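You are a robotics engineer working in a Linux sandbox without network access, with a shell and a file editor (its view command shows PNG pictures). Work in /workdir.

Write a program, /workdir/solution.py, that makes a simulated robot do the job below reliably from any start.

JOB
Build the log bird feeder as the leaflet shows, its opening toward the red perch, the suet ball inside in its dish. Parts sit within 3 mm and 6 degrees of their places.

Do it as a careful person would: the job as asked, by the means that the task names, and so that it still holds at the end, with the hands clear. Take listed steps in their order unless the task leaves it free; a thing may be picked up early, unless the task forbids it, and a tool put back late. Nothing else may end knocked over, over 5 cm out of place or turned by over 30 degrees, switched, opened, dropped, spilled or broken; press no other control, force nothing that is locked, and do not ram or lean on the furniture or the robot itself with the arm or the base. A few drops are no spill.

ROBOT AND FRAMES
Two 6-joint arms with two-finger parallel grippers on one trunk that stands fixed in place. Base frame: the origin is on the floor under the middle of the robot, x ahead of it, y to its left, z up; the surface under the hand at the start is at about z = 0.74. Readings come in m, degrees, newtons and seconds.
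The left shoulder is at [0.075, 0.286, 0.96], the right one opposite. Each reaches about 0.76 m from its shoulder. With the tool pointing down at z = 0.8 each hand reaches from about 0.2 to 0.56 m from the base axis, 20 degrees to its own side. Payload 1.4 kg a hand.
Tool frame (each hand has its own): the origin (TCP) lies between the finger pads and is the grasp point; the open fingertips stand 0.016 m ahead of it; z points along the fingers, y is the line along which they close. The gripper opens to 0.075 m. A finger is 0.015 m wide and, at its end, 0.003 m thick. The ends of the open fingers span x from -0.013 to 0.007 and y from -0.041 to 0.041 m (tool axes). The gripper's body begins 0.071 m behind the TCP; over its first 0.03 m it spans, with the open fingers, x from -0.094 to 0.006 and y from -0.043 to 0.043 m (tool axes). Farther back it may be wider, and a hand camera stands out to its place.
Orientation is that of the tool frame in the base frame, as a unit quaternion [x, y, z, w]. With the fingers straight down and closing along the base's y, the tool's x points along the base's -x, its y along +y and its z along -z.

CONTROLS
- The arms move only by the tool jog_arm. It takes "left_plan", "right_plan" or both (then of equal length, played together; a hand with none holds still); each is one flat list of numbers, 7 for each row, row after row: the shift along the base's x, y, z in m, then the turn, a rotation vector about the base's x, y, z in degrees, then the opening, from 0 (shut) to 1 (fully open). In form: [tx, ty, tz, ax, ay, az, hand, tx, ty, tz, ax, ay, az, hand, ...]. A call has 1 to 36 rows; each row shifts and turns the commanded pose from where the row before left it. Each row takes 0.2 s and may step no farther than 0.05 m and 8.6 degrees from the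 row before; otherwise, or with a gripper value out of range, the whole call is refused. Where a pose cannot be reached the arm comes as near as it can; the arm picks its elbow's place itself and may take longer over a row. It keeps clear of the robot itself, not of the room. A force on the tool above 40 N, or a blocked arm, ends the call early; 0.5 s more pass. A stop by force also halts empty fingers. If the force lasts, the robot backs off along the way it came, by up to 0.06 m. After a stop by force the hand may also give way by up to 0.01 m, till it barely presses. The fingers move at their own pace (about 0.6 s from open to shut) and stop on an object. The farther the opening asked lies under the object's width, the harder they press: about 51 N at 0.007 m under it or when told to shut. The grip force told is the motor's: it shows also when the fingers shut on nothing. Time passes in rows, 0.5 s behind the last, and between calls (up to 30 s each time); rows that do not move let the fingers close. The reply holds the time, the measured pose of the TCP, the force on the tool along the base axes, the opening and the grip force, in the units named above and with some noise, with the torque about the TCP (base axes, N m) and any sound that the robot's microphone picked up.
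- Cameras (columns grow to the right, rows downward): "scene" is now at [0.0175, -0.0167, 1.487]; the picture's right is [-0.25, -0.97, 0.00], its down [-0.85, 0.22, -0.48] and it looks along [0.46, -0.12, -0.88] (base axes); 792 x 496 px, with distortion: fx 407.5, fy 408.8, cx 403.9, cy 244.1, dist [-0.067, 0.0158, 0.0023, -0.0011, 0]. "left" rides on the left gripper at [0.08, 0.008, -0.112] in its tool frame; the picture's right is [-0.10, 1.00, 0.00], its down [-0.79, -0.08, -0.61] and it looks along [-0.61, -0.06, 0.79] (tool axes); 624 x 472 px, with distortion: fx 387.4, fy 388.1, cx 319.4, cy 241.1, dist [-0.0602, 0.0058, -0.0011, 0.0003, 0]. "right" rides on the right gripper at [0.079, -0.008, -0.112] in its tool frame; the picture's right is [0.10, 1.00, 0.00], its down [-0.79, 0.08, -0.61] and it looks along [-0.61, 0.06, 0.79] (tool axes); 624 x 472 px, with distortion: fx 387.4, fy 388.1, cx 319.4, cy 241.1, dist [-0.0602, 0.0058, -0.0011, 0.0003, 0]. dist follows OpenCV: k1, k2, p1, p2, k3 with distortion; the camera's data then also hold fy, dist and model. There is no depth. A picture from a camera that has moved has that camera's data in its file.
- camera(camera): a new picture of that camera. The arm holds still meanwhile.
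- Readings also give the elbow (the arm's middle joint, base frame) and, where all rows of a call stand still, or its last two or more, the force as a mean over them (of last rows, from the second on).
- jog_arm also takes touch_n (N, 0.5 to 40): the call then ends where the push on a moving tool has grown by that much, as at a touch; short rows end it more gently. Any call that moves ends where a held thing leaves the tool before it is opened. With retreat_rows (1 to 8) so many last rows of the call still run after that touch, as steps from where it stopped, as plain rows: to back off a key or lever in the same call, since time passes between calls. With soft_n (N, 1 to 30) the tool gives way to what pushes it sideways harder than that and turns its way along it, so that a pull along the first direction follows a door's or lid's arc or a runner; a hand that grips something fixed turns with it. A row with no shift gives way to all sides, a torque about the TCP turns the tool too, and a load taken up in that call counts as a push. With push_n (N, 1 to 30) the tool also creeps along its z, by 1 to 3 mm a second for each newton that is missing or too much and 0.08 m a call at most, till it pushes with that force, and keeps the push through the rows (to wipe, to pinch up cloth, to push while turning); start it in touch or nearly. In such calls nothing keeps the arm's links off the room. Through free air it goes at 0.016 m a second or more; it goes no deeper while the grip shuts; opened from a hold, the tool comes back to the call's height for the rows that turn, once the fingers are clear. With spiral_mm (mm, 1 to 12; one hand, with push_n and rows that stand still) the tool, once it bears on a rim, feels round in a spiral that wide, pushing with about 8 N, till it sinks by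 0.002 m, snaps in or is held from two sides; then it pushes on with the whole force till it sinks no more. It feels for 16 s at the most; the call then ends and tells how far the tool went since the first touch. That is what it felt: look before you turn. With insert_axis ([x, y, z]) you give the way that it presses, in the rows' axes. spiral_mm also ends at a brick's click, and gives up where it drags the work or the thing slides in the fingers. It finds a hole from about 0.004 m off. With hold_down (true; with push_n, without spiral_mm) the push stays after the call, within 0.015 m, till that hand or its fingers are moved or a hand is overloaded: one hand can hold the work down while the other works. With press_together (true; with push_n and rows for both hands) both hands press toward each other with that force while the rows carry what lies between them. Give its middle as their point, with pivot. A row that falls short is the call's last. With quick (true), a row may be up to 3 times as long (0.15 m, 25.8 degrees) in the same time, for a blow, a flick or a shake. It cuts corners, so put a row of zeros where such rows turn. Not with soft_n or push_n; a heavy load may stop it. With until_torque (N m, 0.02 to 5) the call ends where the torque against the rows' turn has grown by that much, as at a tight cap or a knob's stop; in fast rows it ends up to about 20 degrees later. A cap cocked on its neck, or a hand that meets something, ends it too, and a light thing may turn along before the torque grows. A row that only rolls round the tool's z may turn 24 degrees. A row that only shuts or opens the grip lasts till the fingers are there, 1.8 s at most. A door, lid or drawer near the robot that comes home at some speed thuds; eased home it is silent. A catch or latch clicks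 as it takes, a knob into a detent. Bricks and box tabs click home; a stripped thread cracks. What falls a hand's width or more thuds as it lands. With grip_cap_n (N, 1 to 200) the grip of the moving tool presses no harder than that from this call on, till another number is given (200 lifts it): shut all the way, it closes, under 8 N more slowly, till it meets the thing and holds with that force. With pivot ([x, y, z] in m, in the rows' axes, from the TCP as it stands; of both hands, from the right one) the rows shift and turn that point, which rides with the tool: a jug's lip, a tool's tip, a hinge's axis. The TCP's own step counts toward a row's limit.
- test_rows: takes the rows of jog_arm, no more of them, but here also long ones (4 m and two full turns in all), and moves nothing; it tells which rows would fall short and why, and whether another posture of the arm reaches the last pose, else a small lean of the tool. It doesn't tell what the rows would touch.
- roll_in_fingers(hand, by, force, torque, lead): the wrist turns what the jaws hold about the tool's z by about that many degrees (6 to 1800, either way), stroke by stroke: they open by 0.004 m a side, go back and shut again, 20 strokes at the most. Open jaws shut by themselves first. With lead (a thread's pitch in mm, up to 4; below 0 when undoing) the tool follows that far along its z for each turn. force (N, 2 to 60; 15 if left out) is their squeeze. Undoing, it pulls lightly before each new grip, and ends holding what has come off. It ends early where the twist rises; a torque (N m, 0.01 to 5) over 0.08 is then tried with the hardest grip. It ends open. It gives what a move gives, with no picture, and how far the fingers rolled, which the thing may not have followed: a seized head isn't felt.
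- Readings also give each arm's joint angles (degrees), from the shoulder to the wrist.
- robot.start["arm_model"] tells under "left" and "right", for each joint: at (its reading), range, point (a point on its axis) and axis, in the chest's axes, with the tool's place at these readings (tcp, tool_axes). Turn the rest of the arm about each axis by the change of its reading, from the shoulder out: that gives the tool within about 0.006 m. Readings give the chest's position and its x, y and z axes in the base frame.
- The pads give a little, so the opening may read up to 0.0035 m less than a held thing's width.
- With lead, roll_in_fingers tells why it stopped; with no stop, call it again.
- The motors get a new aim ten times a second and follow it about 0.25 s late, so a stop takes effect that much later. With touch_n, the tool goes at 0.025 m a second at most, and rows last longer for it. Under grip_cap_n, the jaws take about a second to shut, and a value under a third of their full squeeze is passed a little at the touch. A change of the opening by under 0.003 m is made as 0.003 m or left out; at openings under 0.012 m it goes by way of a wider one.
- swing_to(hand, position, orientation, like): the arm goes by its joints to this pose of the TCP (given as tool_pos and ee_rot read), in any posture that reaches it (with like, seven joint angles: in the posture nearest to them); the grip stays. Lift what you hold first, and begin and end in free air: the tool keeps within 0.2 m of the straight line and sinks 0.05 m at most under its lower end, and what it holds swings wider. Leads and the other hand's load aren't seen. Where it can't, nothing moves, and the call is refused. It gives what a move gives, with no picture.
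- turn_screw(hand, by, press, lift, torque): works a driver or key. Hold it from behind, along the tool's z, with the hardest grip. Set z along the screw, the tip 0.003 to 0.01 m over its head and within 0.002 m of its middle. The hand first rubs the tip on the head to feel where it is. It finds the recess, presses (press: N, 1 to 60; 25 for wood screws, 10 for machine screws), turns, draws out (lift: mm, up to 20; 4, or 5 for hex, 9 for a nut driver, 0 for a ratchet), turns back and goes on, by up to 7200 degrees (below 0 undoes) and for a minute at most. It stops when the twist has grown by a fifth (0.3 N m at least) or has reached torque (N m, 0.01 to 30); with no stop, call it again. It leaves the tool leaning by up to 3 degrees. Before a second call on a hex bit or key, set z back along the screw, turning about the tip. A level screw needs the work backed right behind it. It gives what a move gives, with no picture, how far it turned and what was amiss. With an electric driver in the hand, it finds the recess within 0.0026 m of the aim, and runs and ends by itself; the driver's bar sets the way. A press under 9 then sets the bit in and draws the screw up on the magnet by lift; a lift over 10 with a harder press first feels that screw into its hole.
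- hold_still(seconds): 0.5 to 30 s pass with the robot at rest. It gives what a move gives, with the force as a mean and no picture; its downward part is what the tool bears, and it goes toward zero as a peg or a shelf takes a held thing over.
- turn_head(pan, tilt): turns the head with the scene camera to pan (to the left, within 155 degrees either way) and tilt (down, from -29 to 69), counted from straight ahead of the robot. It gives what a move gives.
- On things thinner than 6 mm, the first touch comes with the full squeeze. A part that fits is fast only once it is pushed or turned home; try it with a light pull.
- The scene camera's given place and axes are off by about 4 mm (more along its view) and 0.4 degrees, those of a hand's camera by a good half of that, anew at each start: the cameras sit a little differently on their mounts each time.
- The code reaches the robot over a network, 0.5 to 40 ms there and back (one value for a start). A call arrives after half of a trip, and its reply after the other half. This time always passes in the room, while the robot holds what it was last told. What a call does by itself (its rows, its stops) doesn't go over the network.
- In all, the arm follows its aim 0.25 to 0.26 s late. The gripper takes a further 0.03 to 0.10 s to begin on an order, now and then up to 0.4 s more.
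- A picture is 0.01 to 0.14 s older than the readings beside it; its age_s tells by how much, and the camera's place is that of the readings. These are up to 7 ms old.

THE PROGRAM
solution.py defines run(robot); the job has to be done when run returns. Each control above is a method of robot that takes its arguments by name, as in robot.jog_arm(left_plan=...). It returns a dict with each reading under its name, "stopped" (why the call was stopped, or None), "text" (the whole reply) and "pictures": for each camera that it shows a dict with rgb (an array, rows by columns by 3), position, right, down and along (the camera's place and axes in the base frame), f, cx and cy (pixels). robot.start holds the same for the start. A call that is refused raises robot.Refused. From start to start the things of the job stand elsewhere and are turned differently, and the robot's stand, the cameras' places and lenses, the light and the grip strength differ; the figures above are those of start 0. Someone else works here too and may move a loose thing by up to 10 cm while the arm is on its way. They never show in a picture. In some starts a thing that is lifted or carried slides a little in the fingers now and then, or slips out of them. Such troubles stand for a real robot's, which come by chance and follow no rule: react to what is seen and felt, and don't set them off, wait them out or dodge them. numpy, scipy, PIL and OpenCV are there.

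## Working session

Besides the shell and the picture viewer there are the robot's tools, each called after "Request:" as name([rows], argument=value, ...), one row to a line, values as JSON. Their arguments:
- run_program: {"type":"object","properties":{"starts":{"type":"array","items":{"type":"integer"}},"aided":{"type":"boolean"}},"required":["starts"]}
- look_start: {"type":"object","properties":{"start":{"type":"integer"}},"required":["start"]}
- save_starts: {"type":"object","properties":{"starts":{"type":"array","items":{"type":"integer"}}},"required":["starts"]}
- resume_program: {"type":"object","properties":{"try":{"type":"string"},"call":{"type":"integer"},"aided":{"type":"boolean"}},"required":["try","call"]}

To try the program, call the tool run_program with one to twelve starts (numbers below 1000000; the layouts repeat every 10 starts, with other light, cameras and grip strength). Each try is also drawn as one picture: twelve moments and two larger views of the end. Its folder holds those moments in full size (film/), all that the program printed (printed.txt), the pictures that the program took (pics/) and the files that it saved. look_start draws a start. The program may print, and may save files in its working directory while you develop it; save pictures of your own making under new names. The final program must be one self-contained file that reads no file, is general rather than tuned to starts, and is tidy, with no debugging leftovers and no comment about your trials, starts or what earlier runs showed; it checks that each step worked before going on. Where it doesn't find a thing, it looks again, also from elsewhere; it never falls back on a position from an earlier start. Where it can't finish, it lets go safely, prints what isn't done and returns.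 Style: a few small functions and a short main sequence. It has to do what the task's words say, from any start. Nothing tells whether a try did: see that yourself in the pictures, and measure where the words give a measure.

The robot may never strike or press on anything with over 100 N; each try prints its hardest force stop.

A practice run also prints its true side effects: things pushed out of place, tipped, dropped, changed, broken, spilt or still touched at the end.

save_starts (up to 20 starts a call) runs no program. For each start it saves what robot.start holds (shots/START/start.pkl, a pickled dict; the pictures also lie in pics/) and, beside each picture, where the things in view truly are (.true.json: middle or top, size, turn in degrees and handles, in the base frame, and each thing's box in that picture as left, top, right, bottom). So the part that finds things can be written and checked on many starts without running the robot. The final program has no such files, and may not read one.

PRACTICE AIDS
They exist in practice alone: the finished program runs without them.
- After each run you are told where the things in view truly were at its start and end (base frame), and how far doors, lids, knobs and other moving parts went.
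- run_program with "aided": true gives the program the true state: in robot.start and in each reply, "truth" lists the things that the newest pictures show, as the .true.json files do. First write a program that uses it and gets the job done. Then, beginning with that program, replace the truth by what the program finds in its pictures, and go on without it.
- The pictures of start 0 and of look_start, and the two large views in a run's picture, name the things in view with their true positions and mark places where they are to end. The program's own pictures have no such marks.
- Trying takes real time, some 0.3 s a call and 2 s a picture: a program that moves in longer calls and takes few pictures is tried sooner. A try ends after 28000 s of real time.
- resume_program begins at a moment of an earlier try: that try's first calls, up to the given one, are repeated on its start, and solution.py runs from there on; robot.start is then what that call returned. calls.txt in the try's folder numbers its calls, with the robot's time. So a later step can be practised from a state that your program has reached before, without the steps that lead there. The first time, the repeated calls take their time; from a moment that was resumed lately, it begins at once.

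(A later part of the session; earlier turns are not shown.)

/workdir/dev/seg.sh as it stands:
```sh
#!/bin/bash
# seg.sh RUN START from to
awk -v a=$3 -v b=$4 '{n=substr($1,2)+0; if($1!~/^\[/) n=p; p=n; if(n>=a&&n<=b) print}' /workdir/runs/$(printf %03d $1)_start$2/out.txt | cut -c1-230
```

```bash
cd /workdir; cat src/g_plan.py
```

```text
# ---------------------------------------------------------------- ways to hold the parts

Holds = namedtuple("Holds", "tools width cost")
PAD = np.array(box((-5, 1, 7), [0], (2, 8, 14))) * MM
ACROSS = {"x": turn("z", 90), "y": np.eye(4), "z": turn("x", 90)}

# The axis along which the fingers close, the width there, and the box in which they may pinch (mm).
FACES = {
    "cross": [("y", 18, (-70, 0, 7), (70, 0, 25)), ("z", 32, (-28, -5, 16), (28, 5, 16))],
    "long": [("y", 18, (-90, 0, 7), (90, 0, 25)), ("z", 32, (-48, -5, 16), (48, 5, 16))],
    "stub": [("y", 18, (-25, 0, 7), (25, 0, 25)), ("x", 50, (0, -10, 3), (0, 10, 29)),
             ("z", 32, (16, -5, 16), (21, 5, 16)), ("z", 32, (-21, -5, 16), (-16, 5, 16))],
    "gable": [("y", 18, (-70, 0, 12), (70, 0, 34)), ("z", 49, (-1, -5, 24.5), (1, 5, 24.5))],
    "ridge": [("y", 14, (-105, 0, 12), (105, 0, 24)), ("z", 30, (-50, -5, 15), (50, 5, 15))],
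    "roof": [("y", 12, (-95, -13, 16), (95, -13, 21)), ("z", 6, (78, -42, 3), (100, 42, 3)),
             ("z", 6, (-100, -42, 3), (-78, 42, 3))],
    "turret": [("y", 28, (-8, 0, 24), (8, 0, 38))],
    "dish": [("y", 53, (-3, 0, 16), (3, 0, 20))],
    "ball": [("y", 40, (-1, 0, 21), (1, 0, 22))],
}


def symmetries(kind):
    count = {"roof": 1, "turret": 4, "dish": 24, "ball": 24}.get(kind, 2)
    turns = turn("z", np.arange(count) * 360 / count)
    flipped = turns @ shift(z=0.032) @ turn("x", 180)
    return np.vstack([turns, flipped]) if kind in ("cross", "long", "stub") else turns


def hold_cost(kind, tools, width):
    """Good holds are central, cover the pads, and leave the part in the camera's view and clear of the hand."""
    shape = SHAPES[kind]
    inside = shape.gaps(apply(tools, PAD).reshape(-1, 3)).min(1).reshape(len(tools), -1) < 0
    cover = np.ones(len(tools)) if kind in ("turret", "dish") else inside.mean(1)
    x, y, z = np.moveaxis(apply(inverse(tools), shape.points[::1 + len(shape.points) // 300]) / MM, -1, 0)
    under_finger = (z < 18) & (x < 12) & (x > -12 + 0.85 * (z - 16))
    struck = (z < -50) | (under_finger & (np.abs(y) > width / MM / 2 + 1.5))
    unseen = (x - 80 > -0.14 * (z + 112)).any(1)
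    lever = length((tools @ PINCH)[:, :3, 3] - shape.middle)
    return np.where(struck.any(1) | (cover < 0.3), np.inf, 4 * (1 - cover) ** 2 + (lever / 0.06) ** 2 + 0.6 * unseen)


@functools.cache
def holds_of(kind, count=2500):
    dice, found = np.random.default_rng(0), []
    for axis, width, low, high in FACES[kind]:
        tools = (dice.choice(symmetries(kind), count) @ shift(*dice.uniform(low, high, (count, 3)).T * MM) @ ACROSS[axis]
                 @ turn("y", dice.uniform(0, 360, count)) @ turn("z", dice.choice([0, 180], count)) @ inverse(PINCH))
        found.append((tools, np.full(count, width * MM), hold_cost(kind, tools, width * MM)))
    holds = Holds(*map(np.concatenate, zip(*found)))
    return cheapest(holds, holds.cost, len(holds.cost))


def cheapest(options, cost, count):
    """The possible options at a new cost; of too many, the cheaper ones and some others."""
    order = np.argsort(cost)[:np.isfinite(cost).sum()]
    if len(order) > count:
        order = order[np.unique((np.linspace(0, 0.85, count) ** 3 * (len(order) - count)).astype(int) + np.arange(count))]
    return type(options)(*(field[order] for field in options._replace(cost=cost)))


# ---------------------------------------------------------------- room to move

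def thinned(points, spacing):
    kept, room = [], np.full(len(points), np.inf)
    while room.max() > spacing:
        kept.append(points[room.argmax()])
        room = np.minimum(room, length(points - kept[-1]))
    return np.array(kept)


FINGER_POINTS = np.vstack([SHAPES["finger"].corners, thinned(SHAPES["finger"].points[SHAPES["finger"].points[:, 2] > -0.03], 0.005),
                           thinned(SHAPES["finger"].points, 0.016)])
PALM_POINTS = thinned(np.vstack([SHAPES["palm"].corners, SHAPES["palm"].points]), 0.016)


def hand_points(opening):
    finger = FINGER_POINTS + np.multiply.outer(opening / 2, [0, 1, 0])[..., None, :]
    return np.concatenate([finger, finger * [1, -1, 1], np.broadcast_to(PALM_POINTS, (*np.shape(opening), *PALM_POINTS.shape))], -2)


class Ground:
    """Height maps of the table and what stands on it, grown by three margins."""
    CELL, CORNER, SIZE, MARGINS = 0.002, np.array([-0.4, -1.1]), np.array([750, 1100]), (0.002, 0.006, 0.014)

    def __init__(self, table, bodies):
        x, y = np.ogrid[:self.SIZE[0], :self.SIZE[1]]
        x, y = x * self.CELL + self.CORNER[0], y * self.CELL + self.CORNER[1]
        (near, right), (far, left) = table.min(0), table.max(0)
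        over_table = (x > max(near, 0.16)) & (x < far) & (y > right - 0.03) & (y < left + 0.03)
        height = np.where(over_table, 0, np.where(np.hypot(x - 0.06, np.abs(y) - 0.3) < 0.47, 0.9, 2)).astype(np.float32)
        for body in bodies:
            low, patch = self.patch(body.kind, body.world.tobytes())
            window = height[low[0]:low[0] + patch.shape[0], low[1]:low[1] + patch.shape[1]]
            np.maximum(window, patch, out=window)
        self.maps = []
        for margin in self.MARGINS:
            brush = cv2.getStructuringElement(cv2.MORPH_ELLIPSE, (2 * round(margin / self.CELL) + 1,) * 2)
            self.maps.append(np.maximum(cv2.dilate(height, brush) + margin * 0.7, TABLE_Z + 0.002 + margin / 4))

    @classmethod
    def cells(cls, points):
        return np.clip((points[..., :2] - cls.CORNER) / cls.CELL + 0.5, 0, cls.SIZE - 1).astype(int)

    @classmethod
    @functools.lru_cache(100)
    def patch(cls, kind, placing):
        T, shape = np.frombuffer(placing).reshape(4, 4), SHAPES[kind]
        cells = cls.cells(apply(T, shape.corners))
        low, high = cells.min(0), cells.max(0) + 1
        grid = np.moveaxis(np.mgrid[low[0]:high[0], low[1]:high[1]], 0, -1) * cls.CELL + cls.CORNER - T[:2, 3]
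        rays = np.c_[grid.reshape(-1, 2) / 50, np.full(grid.size // 2, -1)]
        distance = shape.cast(50 * T[2, :3], rays @ T[:3, :3])[0]
        return low, (T[2, 3] + 50 - distance).reshape(grid.shape[:2])

    def depths(self, points):
        """For each margin, how deep the deepest of each set of points lies in the ground."""
        cells = self.cells(points) @ [self.SIZE[1], 1]
        return np.array([(height.take(cells) - points[..., 2]).max(-1) for height in self.maps])

    def crowding(self, points):
        tight, close, near = self.depths(points)
        return np.where(tight > 0.002, np.inf, np.maximum(tight, 0) / 0.0004 + 1.5 * np.clip(close / 0.006, 0, 1) + 0.4 * np.clip(near / 0.006, 0, 1))


def strain(arm, tools):
    """Grows as the arm nears full stretch or a joint's end."""
    q = arm.true_angles(tools)
    bent = np.minimum(q[..., 2], q[..., 2] - arm.errors[1, 2] + 2 * DEG) / DEG
    room = np.minimum(q - arm.errors[1] - JOINT_LOW, JOINT_HIGH - q + arm.errors[1]) / DEG
    room[..., 2] = np.where(bent < 90, 90, room[..., 2])
    cost = (np.maximum(48 - bent, 0) / 20) ** 2 + ((np.maximum(12 - room, 0) / 8) ** 2).sum(-1)
    return np.where((bent > 20) & (room > 1).all(-1), cost, np.inf)


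def effort(arm, tools, opening, ground, rise=0.035):
    """The cost of coming down into these tool poses."""
    cost = strain(arm, tools)
    for chunk in np.array_split(np.argwhere(np.isfinite(cost)), 1 + np.isfinite(cost).sum() // 2000):
        at = tuple(chunk.T)
        cost[at] = np.maximum(cost[at], strain(arm, shift(z=rise) @ tools[at])) + 1 + tools[at][:, 2, 2]
        cost[at] += ground.crowding(apply(tools[at], hand_points(np.broadcast_to(opening, cost.shape)[at])))
    return cost


def way_to(arm, goal, ground):
    """A short chain of postures that takes the arm, and what it holds, over everything to the goal."""
    points = hand_points(max(arm.grip, arm.opening))[::2]
    if arm.held:
        points = np.vstack([points, apply(arm.held_pose(), arm.held.shape.spots[:60])])

    def raised(q):
        high = np.r_[q[0], np.array([5, 88, 55, 0]) * DEG, q[5]]
        return np.array([q + share * (high - q) - [0, lift * DEG, 0, 0, 0, 0] for share, lift in (
            (0, 0), (0.15, 0), (0.3, 0), (0.6, 0), (1, 0), (0, 4), (0, 9), (0, 18), (0.25, 9), (0.5, 14))])

    def cost(a, b):
        _, wrist, tool = arm.links_at(np.linspace(a, b, 16 + int(np.abs(b - a).max() * 10)))
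        tight, _, near = ground.depths(np.concatenate([apply(tool, points), apply(wrist, SHAPES["wrist"].corners)], -2))
        span = length((b - a) * [1, 1, 0.7, 0.5, 0.4, 0.3])
        return span * (1 + (3000 * np.maximum(tight, 0) + 200 * np.maximum(near + 0.015, 0)).mean(0))

    ups, downs = raised(arm.aim), raised(goal)
    total = cost(arm.aim, ups)[:, None] + cost(ups[:, None], downs) + cost(downs, goal)
    i, j = np.unravel_index(total.argmin(), total.shape)
    return [ups[i]] * bool(i) + [downs[j]] * bool(j) + [goal]


# ---------------------------------------------------------------- planning a part's journey

Picks = namedtuple("Picks", "tools width cost approach opening")
Leg = namedtuple("Leg", "cost action arm hold target taker_hold", defaults=[None] * 5)
RELEASE_GAP, RELEASE_HEIGHT = 0.009, 0.002
EASY = 4


def picks_of(part, arm, ground, skews=4):
    """The holds that an arm can take on a lying part, also with the fingers askew where it is far away."""
    holds, dice = holds_of(part.kind), np.random.default_rng(0)
    placed = part.world @ holds.tools
    index = np.repeat(np.flatnonzero((placed[:, 2, 2] < -0.35) & (np.abs(placed[:, 2, 1]) < 0.6)), skews + 2)
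    lean, twist = dice.uniform(-1, 1, (2, len(index))) * [[35], [50]] * (np.arange(len(index)) % (skews + 2) > 1)
    lean, twist = lean * dice.random(len(index)) ** 2, twist * dice.random(len(index)) ** 0.5 * (part.kind != "dish")
    pinches = placed[index] @ PINCH
    level = unit(np.cross(pinches[:, :3, 1], [0, 0, 1])) * lean[:, None] * DEG
    pinches[:, :3, :3] = turn("z", twist)[:, :3, :3] @ Rotation.from_rotvec(level).as_matrix() @ pinches[:, :3, :3]
    gap = dice.uniform(8, 26, len(index)) + np.hypot(lean, twist) * dice.uniform(0.3, 1, len(index))
    opening, tools = np.minimum(holds.width[index] + gap * MM, FULL_OPENING), pinches @ inverse(PINCH)
    cost = holds.cost[index] + effort(arm, tools, opening, ground) + 3 * (lean != 0) + (lean / 10) ** 2 + (twist / 15) ** 2
    return cheapest(Picks(holds.tools[index], holds.width[index], cost, inverse(part.world) @ tools, opening), cost, 300)


def seat_costs(kind, seat, arm, holds, ground):
    """For each hold the least cost of setting the part in its seat, and the part's pose for that."""
    leans = np.array([0, -2.5, 2.5, -5, 5, -8, 8] if kind in ("long", "ridge") else [0])
    seat = seat @ shift(z=0.007 if kind == "ball" else RELEASE_HEIGHT)
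    poses = (seat @ shift(z=0.007) @ turn("x", leans)[:, None] @ shift(z=-0.007) @ symmetries(kind)).reshape(-1, 4, 4)
    cost = 1.5 * effort(arm, poses[:, None] @ holds.tools, holds.width + RELEASE_GAP, ground, 0.025)
    cost += np.repeat(np.abs(leans) / 2.5, len(symmetries(kind)))[:, None]
    cost += 2 * (1 + (poses[:, None] @ holds.tools @ arm.camera.local)[..., 2, 2]) ** 2
    return cost.min(0), poses[cost.argmin(0)]


def free_places(kind, ground, count=120):
    """Upright poses for a part on bare table within easy reach, with a cost for being hemmed in."""
    dice, shape = np.random.default_rng(0), SHAPES[kind]
    x, y = dice.uniform(0.24, 0.52, 3000), np.clip(dice.normal(0, dice.choice([0.06, 0.3], 3000)), -0.55, 0.55)
    places = on_table(x, y, dice.uniform(0, 360, len(x)))
    rims = [apply(places, shape.spots * [1, 1, 0] + shape.spot_normals * [room, room, 0] + [0, 0, 0.01]) for room in (0.004, 0.025)]
    touching, hemmed = (ground.depths(rim)[2] > 0 for rim in rims)
    return places[~touching][:count], 0.5 * hemmed[~touching][:count]


def meeting_costs(arm, holds, meetings, ground):
    tools = meetings[:, None] @ holds.tools
    own_side = SIDE[arm.side] * apply(tools, [-WRIST_TO_TCP])[..., 0, 1]
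    return effort(arm, tools, holds.width, ground, 0) + (np.maximum(0.12 - own_side, 0) / 0.04) ** 2


def clash_costs(first, second):
    """Grows as two hands on one part, or on their ways to it, come close to each other."""
    points = hand_points(np.minimum(second.width + 0.025, FULL_OPENING))[:, ::2]
    points = np.concatenate([points - [0, 0, back] for back in (0, 0.03, 0.06)], 1)
    gaps = []
    for tool, width in zip(first.tools, first.width):
        seen = apply(inverse(tool) @ second.tools, points).reshape(-1, 3)
        beside = np.c_[seen[:, 0], np.maximum(np.abs(seen[:, 1]) - width / 2 - 0.008, 0.002), seen[:, 2]]
        gap = np.minimum(SHAPES["palm"].gaps(seen).min(1) - 0.008, SHAPES["finger"].gaps(beside).min(1))
        gaps.append(gap.reshape(len(points), -1).min(1))
    return np.where(np.greater(gaps, 0.005), (0.012 / np.maximum(gaps, 0.005)) ** 2, np.inf)


class Journey:
    """Chooses the next leg for a part: into its seat, onto a handier place on the table, or to the other hand."""

    def __init__(self, kind, seat, arms, ground):
        self.kind, self.seat, self.arms, self.ground = kind, seat, arms, ground

    def places(self):
        return free_places(self.kind, self.ground)

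    @functools.cache
    def last_holds(self, arm):
        """The holds with which an arm can seat the part; without a seat, the good ones."""
        holds = holds_of(self.kind)
        holds = cheapest(holds, holds.cost, 24000 // len(symmetries(self.kind)))
        if self.seat is None:
            return cheapest(holds, np.where(holds.tools[:, 2, 2] < -0.8, holds.cost, np.inf), 40)
        return cheapest(holds, holds.cost + seat_costs(self.kind, self.seat, arm, holds, self.ground)[0], 40)

    def table_costs(self, arm, holds):
        """The cost of each place (and each way up, for logs) with each hold."""
        places, crowding = self.places
        ways = symmetries(self.kind)[::1 + len(symmetries(self.kind)) // 6]
        cost = effort(arm, places[:, None, None] @ ways[:, None] @ holds.tools, holds.width + 0.016, self.ground)
        return cost.min(1) + crowding[:, None] + holds.cost, places[:, None] @ ways[cost.argmin(1)]

    def to_seat(self, arm, holds):
        if self.seat is None:
            return Leg(np.inf)
        cost, poses = seat_costs(self.kind, self.seat, arm, holds, self.ground)
        i = (cost + holds.cost).argmin()
        return Leg(cost[i] + holds.cost[i], "seat", arm, one_of(holds, i), poses[i])

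    def onward_costs(self):
        return np.hstack([self.table_costs(arm, self.last_holds(arm))[0] for arm in self.arms]).min(1, initial=25)

    def to_table(self, arm, holds):
        holds = cheapest(holds, holds.cost, 30)
        cost, poses = self.table_costs(arm, holds)
        cost += 2 + self.onward_costs[:, None]
        place, i = np.unravel_index(cost.argmin(), cost.shape)
        return Leg(cost[place, i], "table", arm, one_of(holds, i), poses[place, i])

    def to_other_hand(self, arm, holds):
        taker, dice = next(other for other in self.arms if other is not arm), np.random.default_rng(0)
        holds, wanted = cheapest(holds, holds.cost, 30), self.last_holds(taker)
        if not len(wanted.cost):
            wanted = Journey(self.kind, None, self.arms, self.ground).last_holds(taker)
            wanted = wanted._replace(cost=wanted.cost + 4 + self.onward_costs.min())
        meetings = shift(dice.uniform(0.34, 0.5, 500), 0, dice.uniform(0.9, 1.04, 500))
        meetings[:, :3, :3] = Rotation.random(500, 0).as_matrix()
        meetings = meetings @ pose(-SHAPES[self.kind].middle)
        cost = ((meeting_costs(arm, holds, meetings, self.ground) + holds.cost)[:, :, None] + clash_costs(holds, wanted)
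                + (meeting_costs(taker, wanted, meetings, self.ground) + wanted.cost)[:, None] + 6)
        meeting, i, j = np.unravel_index(cost.argmin(), cost.shape)
        return Leg(cost[meeting, i, j], "hand", arm, one_of(holds, i), meetings[meeting], one_of(wanted, j))

    def next_leg(self, options):
        """The best leg from any of these (arm, holds)."""
        best = Leg(np.inf)
        for plan, good_enough in ((self.to_seat, 5), (self.to_table, 14), (self.to_other_hand, 0)):
            legs = [plan(arm, holds) for arm, holds in options if len(holds.cost)]
            best = min([best, *legs], key=lambda leg: leg.cost)
            if best.cost < good_enough:
                break
        return best


def one_of(options, index):
    return type(options)(*(field[index] for field in options))


def in_house(x, y, z, yaw=0):
    return shift(x * MM, y * MM, z * MM) @ turn("z", yaw)


FRONT_ROOF = in_house(0, -35.75, 140.1) @ turn("x", ROOF_PITCH) @ shift(y=-0.015)

# The leaflet's steps: each part, its seat on the base (the perch is at -y) and how deep it engages (mm).
Step = namedtuple("Step", "kind seat depth")
STEPS = [Step(kind, seat, depth * MM) for kind, seat, depth in [
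    ("dish", in_house(0, 0, 22), 7), ("ball", in_house(0, 0, 26), 20),
    ("cross", in_house(-65, 0, 33, 90), 14), ("cross", in_house(65, 0, 33, 90), 14),
    ("long", in_house(0, 45, 51), 14), ("stub", in_house(-65, -45, 51), 14), ("stub", in_house(65, -45, 51), 14),
    ("cross", in_house(-65, 0, 69, 90), 14), ("cross", in_house(65, 0, 69, 90), 14),
    ("long", in_house(0, 45, 87), 14), ("long", in_house(0, -45, 87), 14),
    ("gable", in_house(-65, 0, 105, 90), 14), ("gable", in_house(65, 0, 105, 90), 14),
    ("ridge", in_house(0, 0, 138), 16),
    ("roof", turn("z", 180) @ FRONT_ROOF, 12), ("roof", FRONT_ROOF, 12),
    ("turret", in_house(0, 0, 168), 14),
]]
```

```bash
cd /workdir; cat src/h_work.py; cat dev/t.py
```

```text
# ---------------------------------------------------------------- what the robot knows of the table

COLOUR_GROUPS = [["leaflet"], ["base"], ["roof"] * 2, ["ridge"], ["long"] * 3 + ["stub"] * 2,
                 ["gable"] * 2 + ["cross"] * 4 + ["ball"], ["turret"], ["dish"]]
LOOK_ALIKES = {"cross": "gable", "gable": "cross"}
SEATED_SPREAD = spread([0.6, 0.6, 0.3], [0.6, 0.3, 0.5])
UNSEATED_SPREAD = spread([5, 3, 4], [8, 4, 3])
GRIPPED_SPREAD = spread([1, 0.7, 1], [0.6, 1, 0.6])
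HELD_SPREAD = spread([1.5, 0.1, 1.5], [0.2, 1.5, 0.2])
SLID_SPREAD = spread([5, 0.05, 5], [0.1, 10, 0.1])
ASIDE = {side: np.array([sign * 80, 0, 103, 68, 0, 0]) * DEG for side, sign in SIDE.items()}


class Bench:
    """The two arms, the things on the table, and the looks that keep their poses up to date."""

    def __init__(self, robot):
        self.robot, self.arms = robot, [Arm(robot, side) for side in SIDE]
        self.limbs = [body for arm in self.arms for body in arm.bodies]
        self.things, self.seated, self.table, self.outlines = [], [], None, []

    @property
    def base(self):
        return next(iter(self.loose("base")), None)

    @property
    def holder(self):
        return next((arm for arm in self.arms if arm.held), None)

    def loose(self, kind):
        return [thing for thing in self.things if thing.kind == kind and thing not in self.seated]

    def around(self, part):
        return [thing for thing in self.things if thing is not part] + self.limbs

    def other(self, arm):
        return self.arms[arm is self.arms[0]]

    def ground(self, without=(), also=()):
        return Ground(self.table, [thing for thing in self.things if thing not in without] + list(also))

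    def route(self, arm, posture):
        return way_to(arm, posture, self.ground([arm.held], self.other(arm).bodies))

    def parked(self, arm):
        return length(arm.aim - ASIDE[arm.side]) < 0.1

    def park(self, arm):
        if not self.parked(arm):
            arm.follow([ASIDE[arm.side]] if self.table is None else self.route(arm, ASIDE[arm.side]))

    def head_view(self):
        picture = self.robot.camera(camera="scene")["pictures"]["scene"]
        return View(picture, Body(camera_pose(picture)))

    def survey(self):
        """Looks over the table with the arms out of the way, and turns the head while something is missing."""
        for arm in self.arms:
            self.park(arm)
        pan, tilt = self.robot.start["head pan, tilt"]
        if not self.take_stock(self.head_view()):
            for aside in (-20, 20):
                self.robot.turn_head(pan=pan + aside, tilt=tilt - 5)
                self.take_stock(self.head_view())
            self.robot.turn_head(pan=pan, tilt=tilt)

    def take_stock(self, view):
        """Forgets what is no longer in its place, searches for what is missing and tells whether all is found."""
        if self.table is None:
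            self.table = on_plane(view, cloth_outline(view))[:, :2]
        loose = [thing for thing in self.things if not thing.parent]
        if loose:
            self.outlines = fit([view], self.things, {t: (t.local, flat_spread(t.local, 3, 3)) for t in loose}, (4, 2), self.limbs)[0]
            self.things = [t for t in self.things if t.parent or t.kind in ("base", "leaflet") or self.seen(t, 0.42)]
        search, complete = Search(view, self.things + self.limbs), True
        for group in COLOUR_GROUPS:
            missing = list((Counter(group) - Counter(thing.kind for thing in self.things)).elements())
            found = search.find(missing)
            self.things += found
            complete &= len(found) == len(missing)
            if group == ["leaflet"]:
                search.keep_within(cloth_outline(view))
        for thing in self.things:
            if not thing.parent and thing.kind != "base":
                thing.prior = thing.local, flat_spread(thing.local, 3, 0.2 / thing.shape.high[0])
        return complete

    def support(self, things):
        shares, amounts = np.array([outline.support(things) for outline in self.outlines]).T
        return shares @ amounts / (amounts.sum() + 1e-6), amounts.sum()

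    def seen(self, thing, share=0.28):
        """Whether the last look agrees with the thing's pose, or had no view of it."""
        found, amount = self.support([thing])
        return found > share * FAINT_EDGES.get(thing.kind, 1) or amount < 4

    def look(self, *arms, at=None, guesses=()):
        """Fits the hands and the things around them to new pictures; a part looked at may have moved."""
        views = [arm.picture() for arm in arms]
        hands = {arm.hand: arm.expect() for arm in arms}
        things = [t for t in self.things if any(v.holds(v.project(apply(t.world, t.shape.spots)), -30).any() for v in views)]
        movers = [body for body in dict.fromkeys(b for thing in things for b in thing.chain()) if body.prior]
        before = {body: body.local for body in [*hands, *movers]}
        held = [arm.held for arm in self.arms if arm.held]
        standing = [thing for thing in things if thing not in held]

        def attempt(poses, searches=(), reaches=(10, 5, 3, 2)):
            place(poses)
            for search in searches:
                align_roughly(*search)
            self.outlines, doubts = fit(views, things, hands | {body: body.prior for body in movers}, reaches, self.limbs)
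            return self.support(things)[0], self.outlines, doubts, {body: body.local for body in before}

        best = attempt(before)
        searches = [(outline.view, standing, hand, doubt, self.limbs + held) for outline, (hand, (_, doubt)) in zip(self.outlines, hands.items())
                    if outline.support(standing)[0] < 0.45 or doubt[:3, :3].trace() > 0.007 ** 2]
        if searches:
            best = max(best, attempt(before, searches), key=itemgetter(0))
        place(best[3])
        if at in things and self.find_again(views, at, guesses):
            best = attempt({}, reaches=(4, 2))
        share, self.outlines, doubts, _ = best
        if share < 0.2:
            return place(before)
        for arm in arms:
            arm.learn(doubts[arm.hand])
        for thing in standing:
            if thing.prior and not thing.parent:
                thing.prior = thing.local, doubts[thing] + flat_spread(thing.local, 0.5, 0.4)

    def find_again(self, views, part, guesses):
        """Tests whether a part has slid in the fingers, been moved on the table or missed its seat."""
        mover = part if part.prior else part.parent
        freedom = SLID_SPREAD if mover is not part else UNSEATED_SPREAD if part.parent else flat_spread(part.local, 12, 10)
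        moved_on = refit(views, part, mover, freedom, self.around(part), guesses)
        if moved_on:
            mover.prior = mover.local, mover.prior[1]
        return moved_on

    def mistaken(self, part):
        """Whether the last look shows the part to be its look-alike, in which case all such parts are sorted anew."""
        if part.kind not in LOOK_ALIKES or part.parent:
            return False
        search, kinds = Search(self.outlines[0].view, self.around(part)), (part.kind, LOOK_ALIKES[part.kind])
        (own, _, _), (other, sure, twin) = (search.judged(kind, part.local) for kind in kinds)
        if sure and other > 1.3 * own:
            self.things = [thing for thing in self.things if thing.parent or thing.kind not in kinds] + [twin]
        return twin in self.things

    def watch(self, arm, point, bearing=55, distance=0.38):
        """Points an arm's camera at a point from about that bearing, which is counted toward the arm's own side."""
        aside, tilt, farther = np.meshgrid([-12, 0, 12], range(0, 56, 6), [0, 0.02, 0.05])
        sight = turn("y", -30) @ shift(z=-distance - farther) @ turn("y", 30) @ pose(-MOUNTS[arm.side][:3, 3])
        tools = (pose(point) @ turn("z", aside - SIDE[arm.side] * bearing) @ turn("y", -tilt) @ DOWN @ sight).reshape(-1, 4, 4)
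        cost = effort(arm, shift(z=-0.015) @ tools, arm.grip, self.ground(also=self.other(arm).bodies), 0.015)
        cost += (farther * 10 + np.abs(tilt - 26) / 40 + np.abs(aside) / 100).ravel()
        if np.isfinite(cost.min()):
            arm.follow(self.route(arm, arm.angles_for(tools[cost.argmin()])))

    def get_to_know(self, arm):
        """Looks at the table from several postures to learn the arm's errors."""
        arm.find_fingers()
        near = sorted(self.things, key=lambda thing: length(thing.world[:2, 3] - arm.shoulder[:2, 3]))[:8]
        bearings = sorted(math.atan2(*(thing.world - arm.shoulder)[1::-1, 3]) / DEG for thing in near)
        for posture in ((bearings[4], 30, 80, 62, 0, 0), (bearings[2], 35, 85, 45, 0, 70), (bearings[5], 22, 108, 22, 0, -35)):
            arm.follow(self.route(arm, np.multiply(posture, DEG)))
            self.look(arm)
        self.park(arm)


def place(poses):
    for body, local in poses.items():
        body.local = local


# ---------------------------------------------------------------- handling the parts

UP = np.array([0, 0, 1.0])
GRIP_FORCE = {"ball": 3.5, "dish": 16, "turret": 25}
AIM_CHANGES = np.array([(0, 0), (0, 0), (-3, 0), (3, 0), (0, 2), (0, -2)]) * MM


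def stray(points, T, wanted, way):
    """How far points at one pose lie from those at another: the most across a way, and the most along it."""
    apart = apply(T, points) - apply(wanted, points)
    return length(apart - np.outer(apart @ way, way)).max(), (apart @ way).max()


def confirm(bench, part, expected_at):
    if bench.mistaken(part) or not bench.seen(part) or length(part.middle - expected_at) > 0.025:
        raise Trouble(f"the {part.kind} is not where it was")


def hover(bench, arm, part, goal, way, tolerance, helpers=(), first_gap=0.0):
    """Travels to where goal() says, from the given way, and corrects by sight until the hand is there."""
    was_at = part.middle
    for attempt in range(5):
        gap = first_gap * (attempt == 0)
        start = pose(way * (gap + 0.015)) @ goal()
        far = length(offset(start, arm.hand.world) * [1, 1, 1, 0.2, 0.2, 0.2]) > 0.04
        arm.glide(pose(way * gap) @ goal(), start, bench.route(arm, arm.angles_for(start))[:-1] if far else ())
        arm.aim = arm.q + arm.lag
        bench.look(arm, *helpers, at=part)
        if not part.parent:
            confirm(bench, part, was_at)
        points = apply(arm.held_pose(), arm.held.shape.corners * 0.7) if arm.held else PAD
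        if stray(points, arm.hand.world, goal(), way)[0] < tolerance and not gap:
            return


def close_on(arm, part, hold, approach):
    miss = offset(part.world @ approach, arm.hand.world) * [1, 0, 1, 0, 1, 0]
    arm.set_grip(0, grip_cap_n=GRIP_FORCE.get(part.kind, 200))
    if arm.opening < hold.width * 0.6:
        arm.set_grip(hold.width + 0.02)
        raise Trouble(f"the fingers missed the {part.kind}")
    arm.held, arm.pinch.local, arm.pinch.prior = part, PINCH, (PINCH, GRIPPED_SPREAD)
    part.local, part.parent, part.prior = inverse(hold.tools @ nudge(miss) @ PINCH), arm.pinch, None


def measure_hold(bench, arm, *helpers):
    bench.look(arm, *helpers, at=arm.held)
    arm.pinch.prior = arm.pinch.local, HELD_SPREAD


def let_go(arm, way, distance=0.045, onto=None):
    part, arm.held = arm.held, None
    if part.parent is arm.pinch:
        part.attach(onto)
        part.prior = part.local, spread(1, 1)
    arm.set_grip(arm.opening + RELEASE_GAP)
    arm.glide(pose(way * distance) @ arm.hand.world, pace=0.3)


def pick_up(bench, arm, part, pick):
    arm.grip = pick.opening
    hover(bench, arm, part, lambda: shift(z=0.045) @ part.world @ pick.approach, UP, 0.005)
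    for _ in range(3):
        start = shift(z=0.04) @ part.world @ pick.approach
        arm.glide(part.world @ pick.approach, start, [arm.angles_for(start)])
        bench.look(arm)
        if stray(PAD, arm.hand.world, part.world @ pick.approach, UP)[0] < 0.003:
            break
    close_on(arm, part, pick, pick.approach)
    arm.glide(shift(z=0.045) @ arm.hand.world, pace=0.3)
    measure_hold(bench, arm)


def set_down(bench, arm, spot):
    part = arm.held
    hover(bench, arm, part, lambda: shift(z=0.015) @ spot @ inverse(arm.held_pose()), UP, 0.008)
    arm.glide(spot @ inverse(arm.held_pose()))
    let_go(arm, UP)
    part.local = spot


def set_in(bench, arm, target, step):
    """Lowers the held part into its seat, and lets go once it is seen to have engaged."""
    part, helper, way = arm.held, bench.other(arm), (bench.base.world @ step.seat)[:3, 2]
    arm.follow(bench.route(arm, arm.angles_for(pose(way * (step.depth + 0.03)) @ target @ inverse(arm.held_pose()))), 0.8)
    helper.grip = FULL_OPENING
    bench.watch(helper, apply(target, part.shape.middle))
    bench.look(arm, helper, at=part)
    for change in AIM_CHANGES:
        aim = target @ shift(*change)
        hover(bench, arm, part, lambda: pose(way * (step.depth + 0.002)) @ aim @ inverse(arm.held_pose()), way, 0.0015, [helper])
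        arm.glide(aim @ inverse(arm.held_pose()), pace=0.12)
        bench.look(arm, helper, at=part)
        if stray(part.shape.corners * 0.6, part.world, target, way)[1] < step.depth * 0.33:
            break
        arm.glide(pose(way * (step.depth + 0.01)) @ arm.hand.world)
    else:
        raise Trouble(f"the {part.kind} does not go into its seat")
    from_above = abs(arm.hand.world[:3, 1] @ way) < 0.5
    let_go(arm, way if from_above else -arm.hand.world[:3, 2], onto=bench.base)


def check_seat(bench, arm, part, step):
    """Looks with both hands whether a part that was let go sits in its seat."""
    let_go_at = part.local
    seat = min(step.seat @ symmetries(part.kind), key=lambda T: length(offset(T, part.local)[3:]))
    for bearing in (None, 50, 0):
        if bearing is not None:
            bench.watch(arm, part.middle, bearing, 0.24)
        part.local, part.prior = seat, (seat, spread([3, 3, 0.5], 0.5) if part.kind == "ball" else SEATED_SPREAD)
        bench.look(arm, bench.other(arm), at=part, guesses=[let_go_at])
        error = offset(seat @ pose(part.shape.middle), part.local @ pose(part.shape.middle))
        if length(error[:3]) < (0.006 if part.kind == "ball" else 0.0027) and (part.kind == "ball" or length(error[3:]) < 4 * DEG):
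            bench.seated.append(part)
            return
    raise Trouble(f"the {part.kind} does not sit right")


def hand_over(bench, giver, meeting, hold):
    part, taker = giver.held, bench.other(giver)
    giver.follow(bench.route(giver, giver.angles_for(meeting @ inverse(giver.held_pose()))), 0.8)
    taker.grip, way = min(hold.width + 0.025, FULL_OPENING), -(part.world @ hold.tools)[:3, 2]
    hover(bench, taker, part, lambda: part.world @ hold.tools @ shift(z=-0.04), way, 0.0025, [giver], 0.025)
    taker.glide(part.world @ hold.tools)
    bench.look(taker, giver)
    close_on(taker, part, hold, hold.tools)
    let_go(giver, -giver.hand.world[:3, 2], 0.06)
    measure_hold(bench, taker, giver)
    bench.park(giver)


def back_off(bench):
    """After trouble: forgets a part that has left the fingers, and draws the hands back."""
    for arm in sorted(bench.arms, key=lambda arm: bool(arm.held)):
        if arm.held and arm.empty():
            bench.things.remove(arm.held)
            arm.held = None
        if not bench.parked(arm):
            arm.glide(shift(z=0.03) @ arm.hand.world if arm.held else arm.hand.world @ shift(z=-0.04))
            if not arm.held:
                bench.park(arm)


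# ---------------------------------------------------------------- the job

def easiest(bench, parts, ground):
    """Of some parts the one that is easiest to pick up: the cost, the part and each arm's picks."""
    for skews in (3, 60):
        options = [(part, [(arm, picks_of(part, arm, ground, skews)) for arm in bench.arms]) for part in parts]
        best = min(((min(picks.cost.min(initial=99) for _, picks in each), part, each) for part, each in options), key=itemgetter(0))
        if best[0] < EASY:
            break
    return best


def neighbours(bench, thing, distance):
    return [t for t in bench.things if t.kind in FACES and not t.parent and 0 < length((t.world - thing.world)[:2, 3]) < distance]


def walled_in_later(bench):
    """A part behind the base that the finished walls would make hard to reach."""
    house = [Body(step.seat, step.kind, bench.base) for step in STEPS]
    for part in neighbours(bench, bench.base, 0.28):
        due = max(i for i, step in enumerate(STEPS) if step.kind == part.kind)
        if part.world[0, 3] > bench.base.world[0, 3] + 0.04:
            later = easiest(bench, [part], bench.ground(also=house[:due]))[0]
            if later > EASY + 1 and later > easiest(bench, [part], bench.ground())[0] * 1.2 + 2:
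                return part


def in_the_way(bench, part, cost):
    """A neighbour that is better moved before the part is picked up."""
    for thing in neighbours(bench, part, 0.17) if cost > 2 * EASY else ():
        if easiest(bench, [part], bench.ground([thing]))[0] + easiest(bench, [thing], bench.ground())[0] + EASY < cost:
            return thing


def journey(bench, part, step):
    seat = bench.base.world @ step.seat if step and part.kind == step.kind else None
    return Journey(part.kind, seat, bench.arms, bench.ground([part]))


def fetch(bench, step):
    bench.survey()
    if not bench.base or not bench.loose(step.kind):
        raise Trouble(f"the base or the {step.kind} is not to be seen")
    parts = [part for part in bench.loose(step.kind) if part.parent] or bench.loose(step.kind)
    cost, part, _ = easiest(bench, parts, bench.ground())
    part = walled_in_later(bench) or in_the_way(bench, part, cost) or part
    leg = journey(bench, part, step).next_leg(easiest(bench, [part], bench.ground())[2])
    if not leg.action:
        raise Trouble(f"the {part.kind} is out of reach")
    pick_up(bench, leg.arm, part, leg.hold)


def carry_on(bench, arm, step):
    """Takes the held part one leg further: to its seat if it is due, else to a handier place."""
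    part = arm.held
    hold = Holds(inverse(arm.held_pose())[None], np.array([arm.opening]), np.zeros(1))
    leg = journey(bench, part, step).next_leg([(arm, hold)])
    if leg.action == "seat":
        set_in(bench, arm, leg.target, step)
        check_seat(bench, arm, part, step)
    elif leg.action == "table":
        set_down(bench, arm, leg.target)
    elif leg.action == "hand":
        hand_over(bench, arm, leg.target, leg.taker_hold)
    else:
        raise Trouble(f"there is no way on with the {part.kind}")


def advance(bench, step):
    if not bench.holder:
        fetch(bench, step)
    carry_on(bench, bench.holder, step)


def went_well(action, bench, *arguments):
    try:
        action(bench, *arguments)
        return True
    except (Trouble, bench.robot.Refused) as trouble:
        print(f"Trouble: {trouble}")
        return False


def build(bench):
    tries = Counter()
    while (number := len(bench.seated)) < len(STEPS) and tries[number] < 10:
        tries[number] += 1
        if not went_well(advance, bench, STEPS[number]):
            went_well(back_off, bench)


def run(robot):
    bench = Bench(robot)
    bench.survey()
    for arm in bench.arms:
        bench.get_to_know(arm)
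    build(bench)
    if bench.holder:
        went_well(carry_on, bench, bench.holder, None)
    went_well(Bench.survey, bench)
    if len(bench.seated) < len(STEPS):
        print("Not done:", ", ".join(step.kind for step in STEPS[len(bench.seated):]))
from replay import *
ims=[];lab=[]
def cal(a,P):
    v=View(P[0]|{'rgb':np.mean([p['rgb'] for p in P],0)},a.camera); a.camera.local=MOUNTS[a.side]
    v.chances[...,METAL]=np.interp(colour_features(v.rgb)[...,0],(-.5,-.1),(1,0)); v.chances[...,CLOTH]=1-v.chances[...,METAL]
    o=fit([v],a.fingers,{a.camera:(MOUNTS[a.side],spread([2,2,3],.25))},(25,15,8,5,3),[a.hand])[0][0]
    return (offset(MOUNTS[a.side],a.camera.local)*U).round(1),o
for name in sys.argv[1:]:
    r=Run(name); b=r.state(r.states[1])
    for a in b.arms:
        P=[x[2]['pictures'][a.side] for x in r.R[:20] if x[0]=='camera' and x[1]['camera']==a.side][:4]
        e,o=cal(a,P[1:]); print(name,a.side[0],e,f'{o.support(a.fingers)[0]:.2f}','single z',[float(cal(a,[p])[0][2]) for p in P])
        if (name,a.side) in(('17_10','left'),('17_226','right'),('17_9','right'),('17_449','left')): ims.append(draw(o,1.4)[240:,20:830]); lab.append(name)
mont(ims,2,'a',lab)
```

```bash
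cd /workdir/dev; cat ed.py; cat replay.py; cat tracer.py; cat lg.sh sg.sh; ls /workdir; nproc
```

```text
def sub(f,a,b,n=1):
    import glob
    f=glob.glob(f'/workdir/src/{f}*.py')[0]; s=open(f).read(); assert s.count(a)>=1,(f,a); assert n==0 or s.count(a)==n,(f,a,s.count(a)); open(f,'w').write(s.replace(a,b))
from lib import *
from rec import load
import os
BASE_Y=[-.2,-.2,0,-.2,-.2,-.25,-.25,-.2,-.15,-.15]
class Fake:
    Refused=RuntimeError
    def __init__(s,R): s.R=R; s.n=0; s.start=R[0][2]
    def camera(s,camera):
        s.n+=1; assert s.R[s.n][0]=='camera' and s.R[s.n][1]['camera']==camera,(s.n,s.R[s.n][:2],camera); return s.R[s.n][2]
class Run:
    def __init__(s,name):
        r,st=name.split('_'); s.d=f'/workdir/runs/{int(r):03d}_start{st}'; s.R=list(load(s.d+'/rec.pkl')); s.robot=Fake(s.R)
        s.states=sorted(int(f[:-4]) for f in os.listdir(s.d+'/st'))
        s.base=np.array([.505,BASE_Y[int(st)%10]])
    def state(s,n):
        robot=s.robot; robot.n=n
        class Up(pickle.Unpickler):
            def persistent_load(_,i): return robot if i=='robot' else None if i=='none' else globals()[i[6:]] if i.startswith('class:') else SHAPES[i]
        b=Up(open(f'{s.d}/st/{n}.pkl','rb')).load(); b.outlines=[]; return b
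    def cams(s,n):
        c=[]
        while n+1<len(s.R) and s.R[n+1][0]=='camera' and (not c or n not in s.states): n+=1; c.append(s.R[n][1]['camera'])
        return c
    def truth(s,n,body):
        tr=[t for t in s.R[n][2].get('truth') or [] if KIND.get(t['name'])==body.kind]
        c=apply(body.world,body.shape.middle)
        t=min(tr,key=lambda t:length(t['centre']-c),default=None)
        return t if t and length(t['centre']-c)<.04 else None
"""debug wrapper: exec'd after the sources; logs to out.txt, saves overlays and bench state"""
import time,pickle,os,traceback,sys
sys.path.insert(0,'/workdir/dev')
from rec import Rec
np.set_printoptions(precision=1,suppress=True,linewidth=250,floatmode='fixed')
_U=np.array([1e3,1e3,1e3,1/DEG,1/DEG,1/DEG])
_KIND={'pale cross log':'cross','long log':'long','corner stub':'stub','pale gable':'gable','dark ridge beam':'ridge','shingle roof panel':'roof','red bell turret':'turret','green feed dish':'dish','suet ball':'ball','feeder base':'base'}
class _D: pass
def P(*a): print(f'[{_D.robot.n} {time.time()-_D.t0:.0f}s]',*a,file=_D.out,flush=True)
def _draw(o,s=1.5):
    v=o.view; im=cv2.resize((255*(v.rgb/255)**.7).astype(np.uint8),None,fx=s,fy=s,interpolation=cv2.INTER_CUBIC)
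    if len(o.points):
      for p,r in zip(v.project(o.placed()[0]),o.rim): cv2.circle(im,tuple(np.round(((p+.5)*s-.5)*8).astype(int)),7,(0,255,255) if r else (0,0,255),-1,cv2.LINE_AA,3)
    return im
def _f(v): return '('+' '.join(f'{x:.1f}' for x in v)+')'
def _i(v): return '('+' '.join(f'{x:.0f}' for x in v)+')'
def _desc(T): return f"{_i(T[:3,3]*1e3)} tilt{math.degrees(math.acos(np.clip(-T[2,2],-1,1))):.0f} lean{math.degrees(math.asin(np.clip(T[2,1],-1,1))):.0f}"
class _Pk(pickle.Pickler):
    def persistent_id(s,o):
        if o is _D.robot: return 'robot'
        if isinstance(o,Shape): return next(k for k,v in SHAPES.items() if v is o)
        if isinstance(o,(Outline,View)): return 'none'
        if isinstance(o,type) and globals().get(o.__name__) is o: return 'class:'+o.__name__
def _state(b):
    os.makedirs('st',exist_ok=True); _Pk(open(f'st/{_D.robot.n}.pkl','wb')).dump(b)
def load_state(path,robot):
    class Up(pickle.Unpickler):
        def persistent_load(s,i): return robot if i=='robot' else None if i=='none' else globals()[i[6:]] if i.startswith('class:') else SHAPES[i]
    b=Up(open(path,'rb')).load(); b.outlines=[]; return b
def _wrap(owner,name,before=None,after=None):
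    g=globals(); f=getattr(owner,name) if owner else g.get(name)
    if f is None: return
    def w(*a,**k):
        c=before(*a,**k) if before else None
        r=f(*a,**k)
        if after: after(r,c,*a,**k)
        return r
    setattr(owner,name,w) if owner else g.__setitem__(name,w)
def _look_b(b,*arms,**k): _state(b); return [a.hand.local for a in arms],time.process_time()
def _look_a(r,c,b,*arms,**k):
    t=f'  look {"".join(a.side[0] for a in arms)} sup'+'/'.join(f'{o.support(b.things)[0]:.2f}'[1:] for o in b.outlines)+' '+' '.join('d'+_f(offset(T,a.hand.local)*_U) for T,a in zip(c[0],arms))
    p=_D.part
    if p is not None:
        t+=' part'+','.join('{:.2f}/{:.0f}'.format(*o.support([p]))[1:] for o in b.outlines)
        for a in b.arms:
            if a.held: t+=' pinch'+_f(offset(PINCH,a.pinch.local)*_U)
        if _D.goal: t+=' err'+_f(_D.goal()*_U)
        tr=[x for x in (_D.robot.truth or []) if _KIND.get(x['name'])==p.kind]
        if tr and p.parent:
            x=min(tr,key=lambda x:length(x['centre']-p.world[:3,3])); t+=f" T{_i((apply(p.world,p.shape.middle)-x['centre'])*1e3)}"
    P(t,'F'+_i(arms[0].force),f'{time.process_time()-c[1]:.1f}')
    os.makedirs('o',exist_ok=True)
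    for i,o in enumerate(b.outlines): cv2.imwrite(f'o/{_D.robot.n}{"bc"[i-1] if i else ""}.jpg',_draw(o)[...,::-1],[1,85])
def _stock_a(r,c,b,v,*a,**k):
    new=[t for t in b.things if t not in c]; gone=[t for t in c if t not in b.things]
    P('survey',r,len(b.things),'gone',[t.kind for t in gone],'new',[(t.kind,_i(t.world[:3,3]*1e3),round(t.world[2,2],1)) for t in new] if c else len(new))
    os.makedirs('o',exist_ok=True); cv2.imwrite(f'o/{_D.robot.n}.jpg',_draw(Outline(v,b.things),2)[...,::-1],[1,85])
def _stock_b(b,v,*a,**k): _state(b); return list(b.things)
def _pick_b(b,arm,part,pick,*a):
    _D.part=part; W=[None]
    _D.goal=lambda: offset(part.world@(pick.tools if part.parent else pick.approach),arm.hand.world)
    P('PICK',part.kind,arm.side,_desc(part.world@pick.approach),f'c{pick.cost:.1f} at{_i((pick.tools@PINCH)[:3,3]*1e3)} w{pick.width*1e3:.0f} o{pick.opening*1e3:.0f} mis{math.degrees(math.acos(min(1,pick.approach[:3,1]@pick.tools[:3,1]))):.0f} q{_i(arm.angles_for(part.world@pick.approach)/DEG)}')
def _put_b(name):
    def f(b,arm,target,*a):
        p=_D.part=arm.held; _D.goal=lambda: offset(target,p.world); T=target@inverse(arm.held_pose())
        if name=='HAND': tk=[x for x in b.arms if x is not arm][0]; _D.goal=lambda: offset(p.world@a[0].tools,tk.hand.world); P('taker',_desc(target@a[0].tools),_i(tk.angles_for(target@a[0].tools)/DEG),'at',_i((a[0].tools@PINCH)[:3,3]*1e3))
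        P(name,p.kind,arm.side,_desc(T),'q'+_i(arm.angles_for(T)/DEG))
    return f
_wrap(Bench,'look',_look_b,_look_a); _wrap(Bench,'take_stock',_stock_b,_stock_a)
_wrap(None,'pick_up',_pick_b); _wrap(None,'set_in',_put_b('SEAT')); _wrap(None,'set_down',_put_b('DOWN')); _wrap(None,'hand_over',_put_b('HAND'))
_wrap(None,'close_on',None,lambda r,c,arm,*a,**k:P(f'  shut {arm.opening*1e3:.1f}',_D.robot.last[arm.side+'_finger_force'],'F'+_i(arm.force)))
_wrap(None,'advance',lambda b,*a:(_state(b),P('=== STEP',len(b.seated),a[0].kind)))
_wrap(None,'refit',lambda v,p,m,*a:m.local,lambda r,c,v,p,m,*a:r and P('  REFIT',p.kind,_f(offset(c,m.local)*_U)))
def _chk(b,arm,part,step):
    _D.goal=lambda: min((offset(T,part.local) for T in step.seat@symmetries(part.kind)),key=lambda e:length(e[3:])); P('  CHECK')
_wrap(None,'check_seat',_chk)
_run=run; _print=print
def print(*a,**k):
    if 'file' not in k: _print(f'[{_D.robot.n}] !!',*a,file=_D.out,flush=True)
    _print(*a,**k)
def run(robot):
    _D.robot=Rec(robot); _D.t0=time.time(); _D.out=open('out.txt','w'); _D.part=_D.goal=None; _D.robot.log=P
    try: (globals().get('dev_run') or _run)(_D.robot)
    except Exception: P(traceback.format_exc()); raise
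    finally: P(f'END robot {_D.robot.spent:.0f}s cpu {time.process_time():.0f}s')
#!/bin/bash
# short log: lg.sh RUN [START]
for d in /workdir/runs/$(printf %03d $1)_start${2:-*}; do echo "#### $d"; grep -v "  look\|survey True 19 gone \[\] new \[\]\|CHECK\|  shut\|=== STEP\|ROBOT" $d/out.txt | cut -c1-200; done
#!/bin/bash
/workdir/dev/seg.sh $@ | sed 's/ d([^)]*)//g; s/ look//; s/ [0-9]*s\]/]/; s/ [0-9.]*$//' | cut -c1-170
bak
dev
pics
runs
shots
solution.py
src
start0
view
2
```

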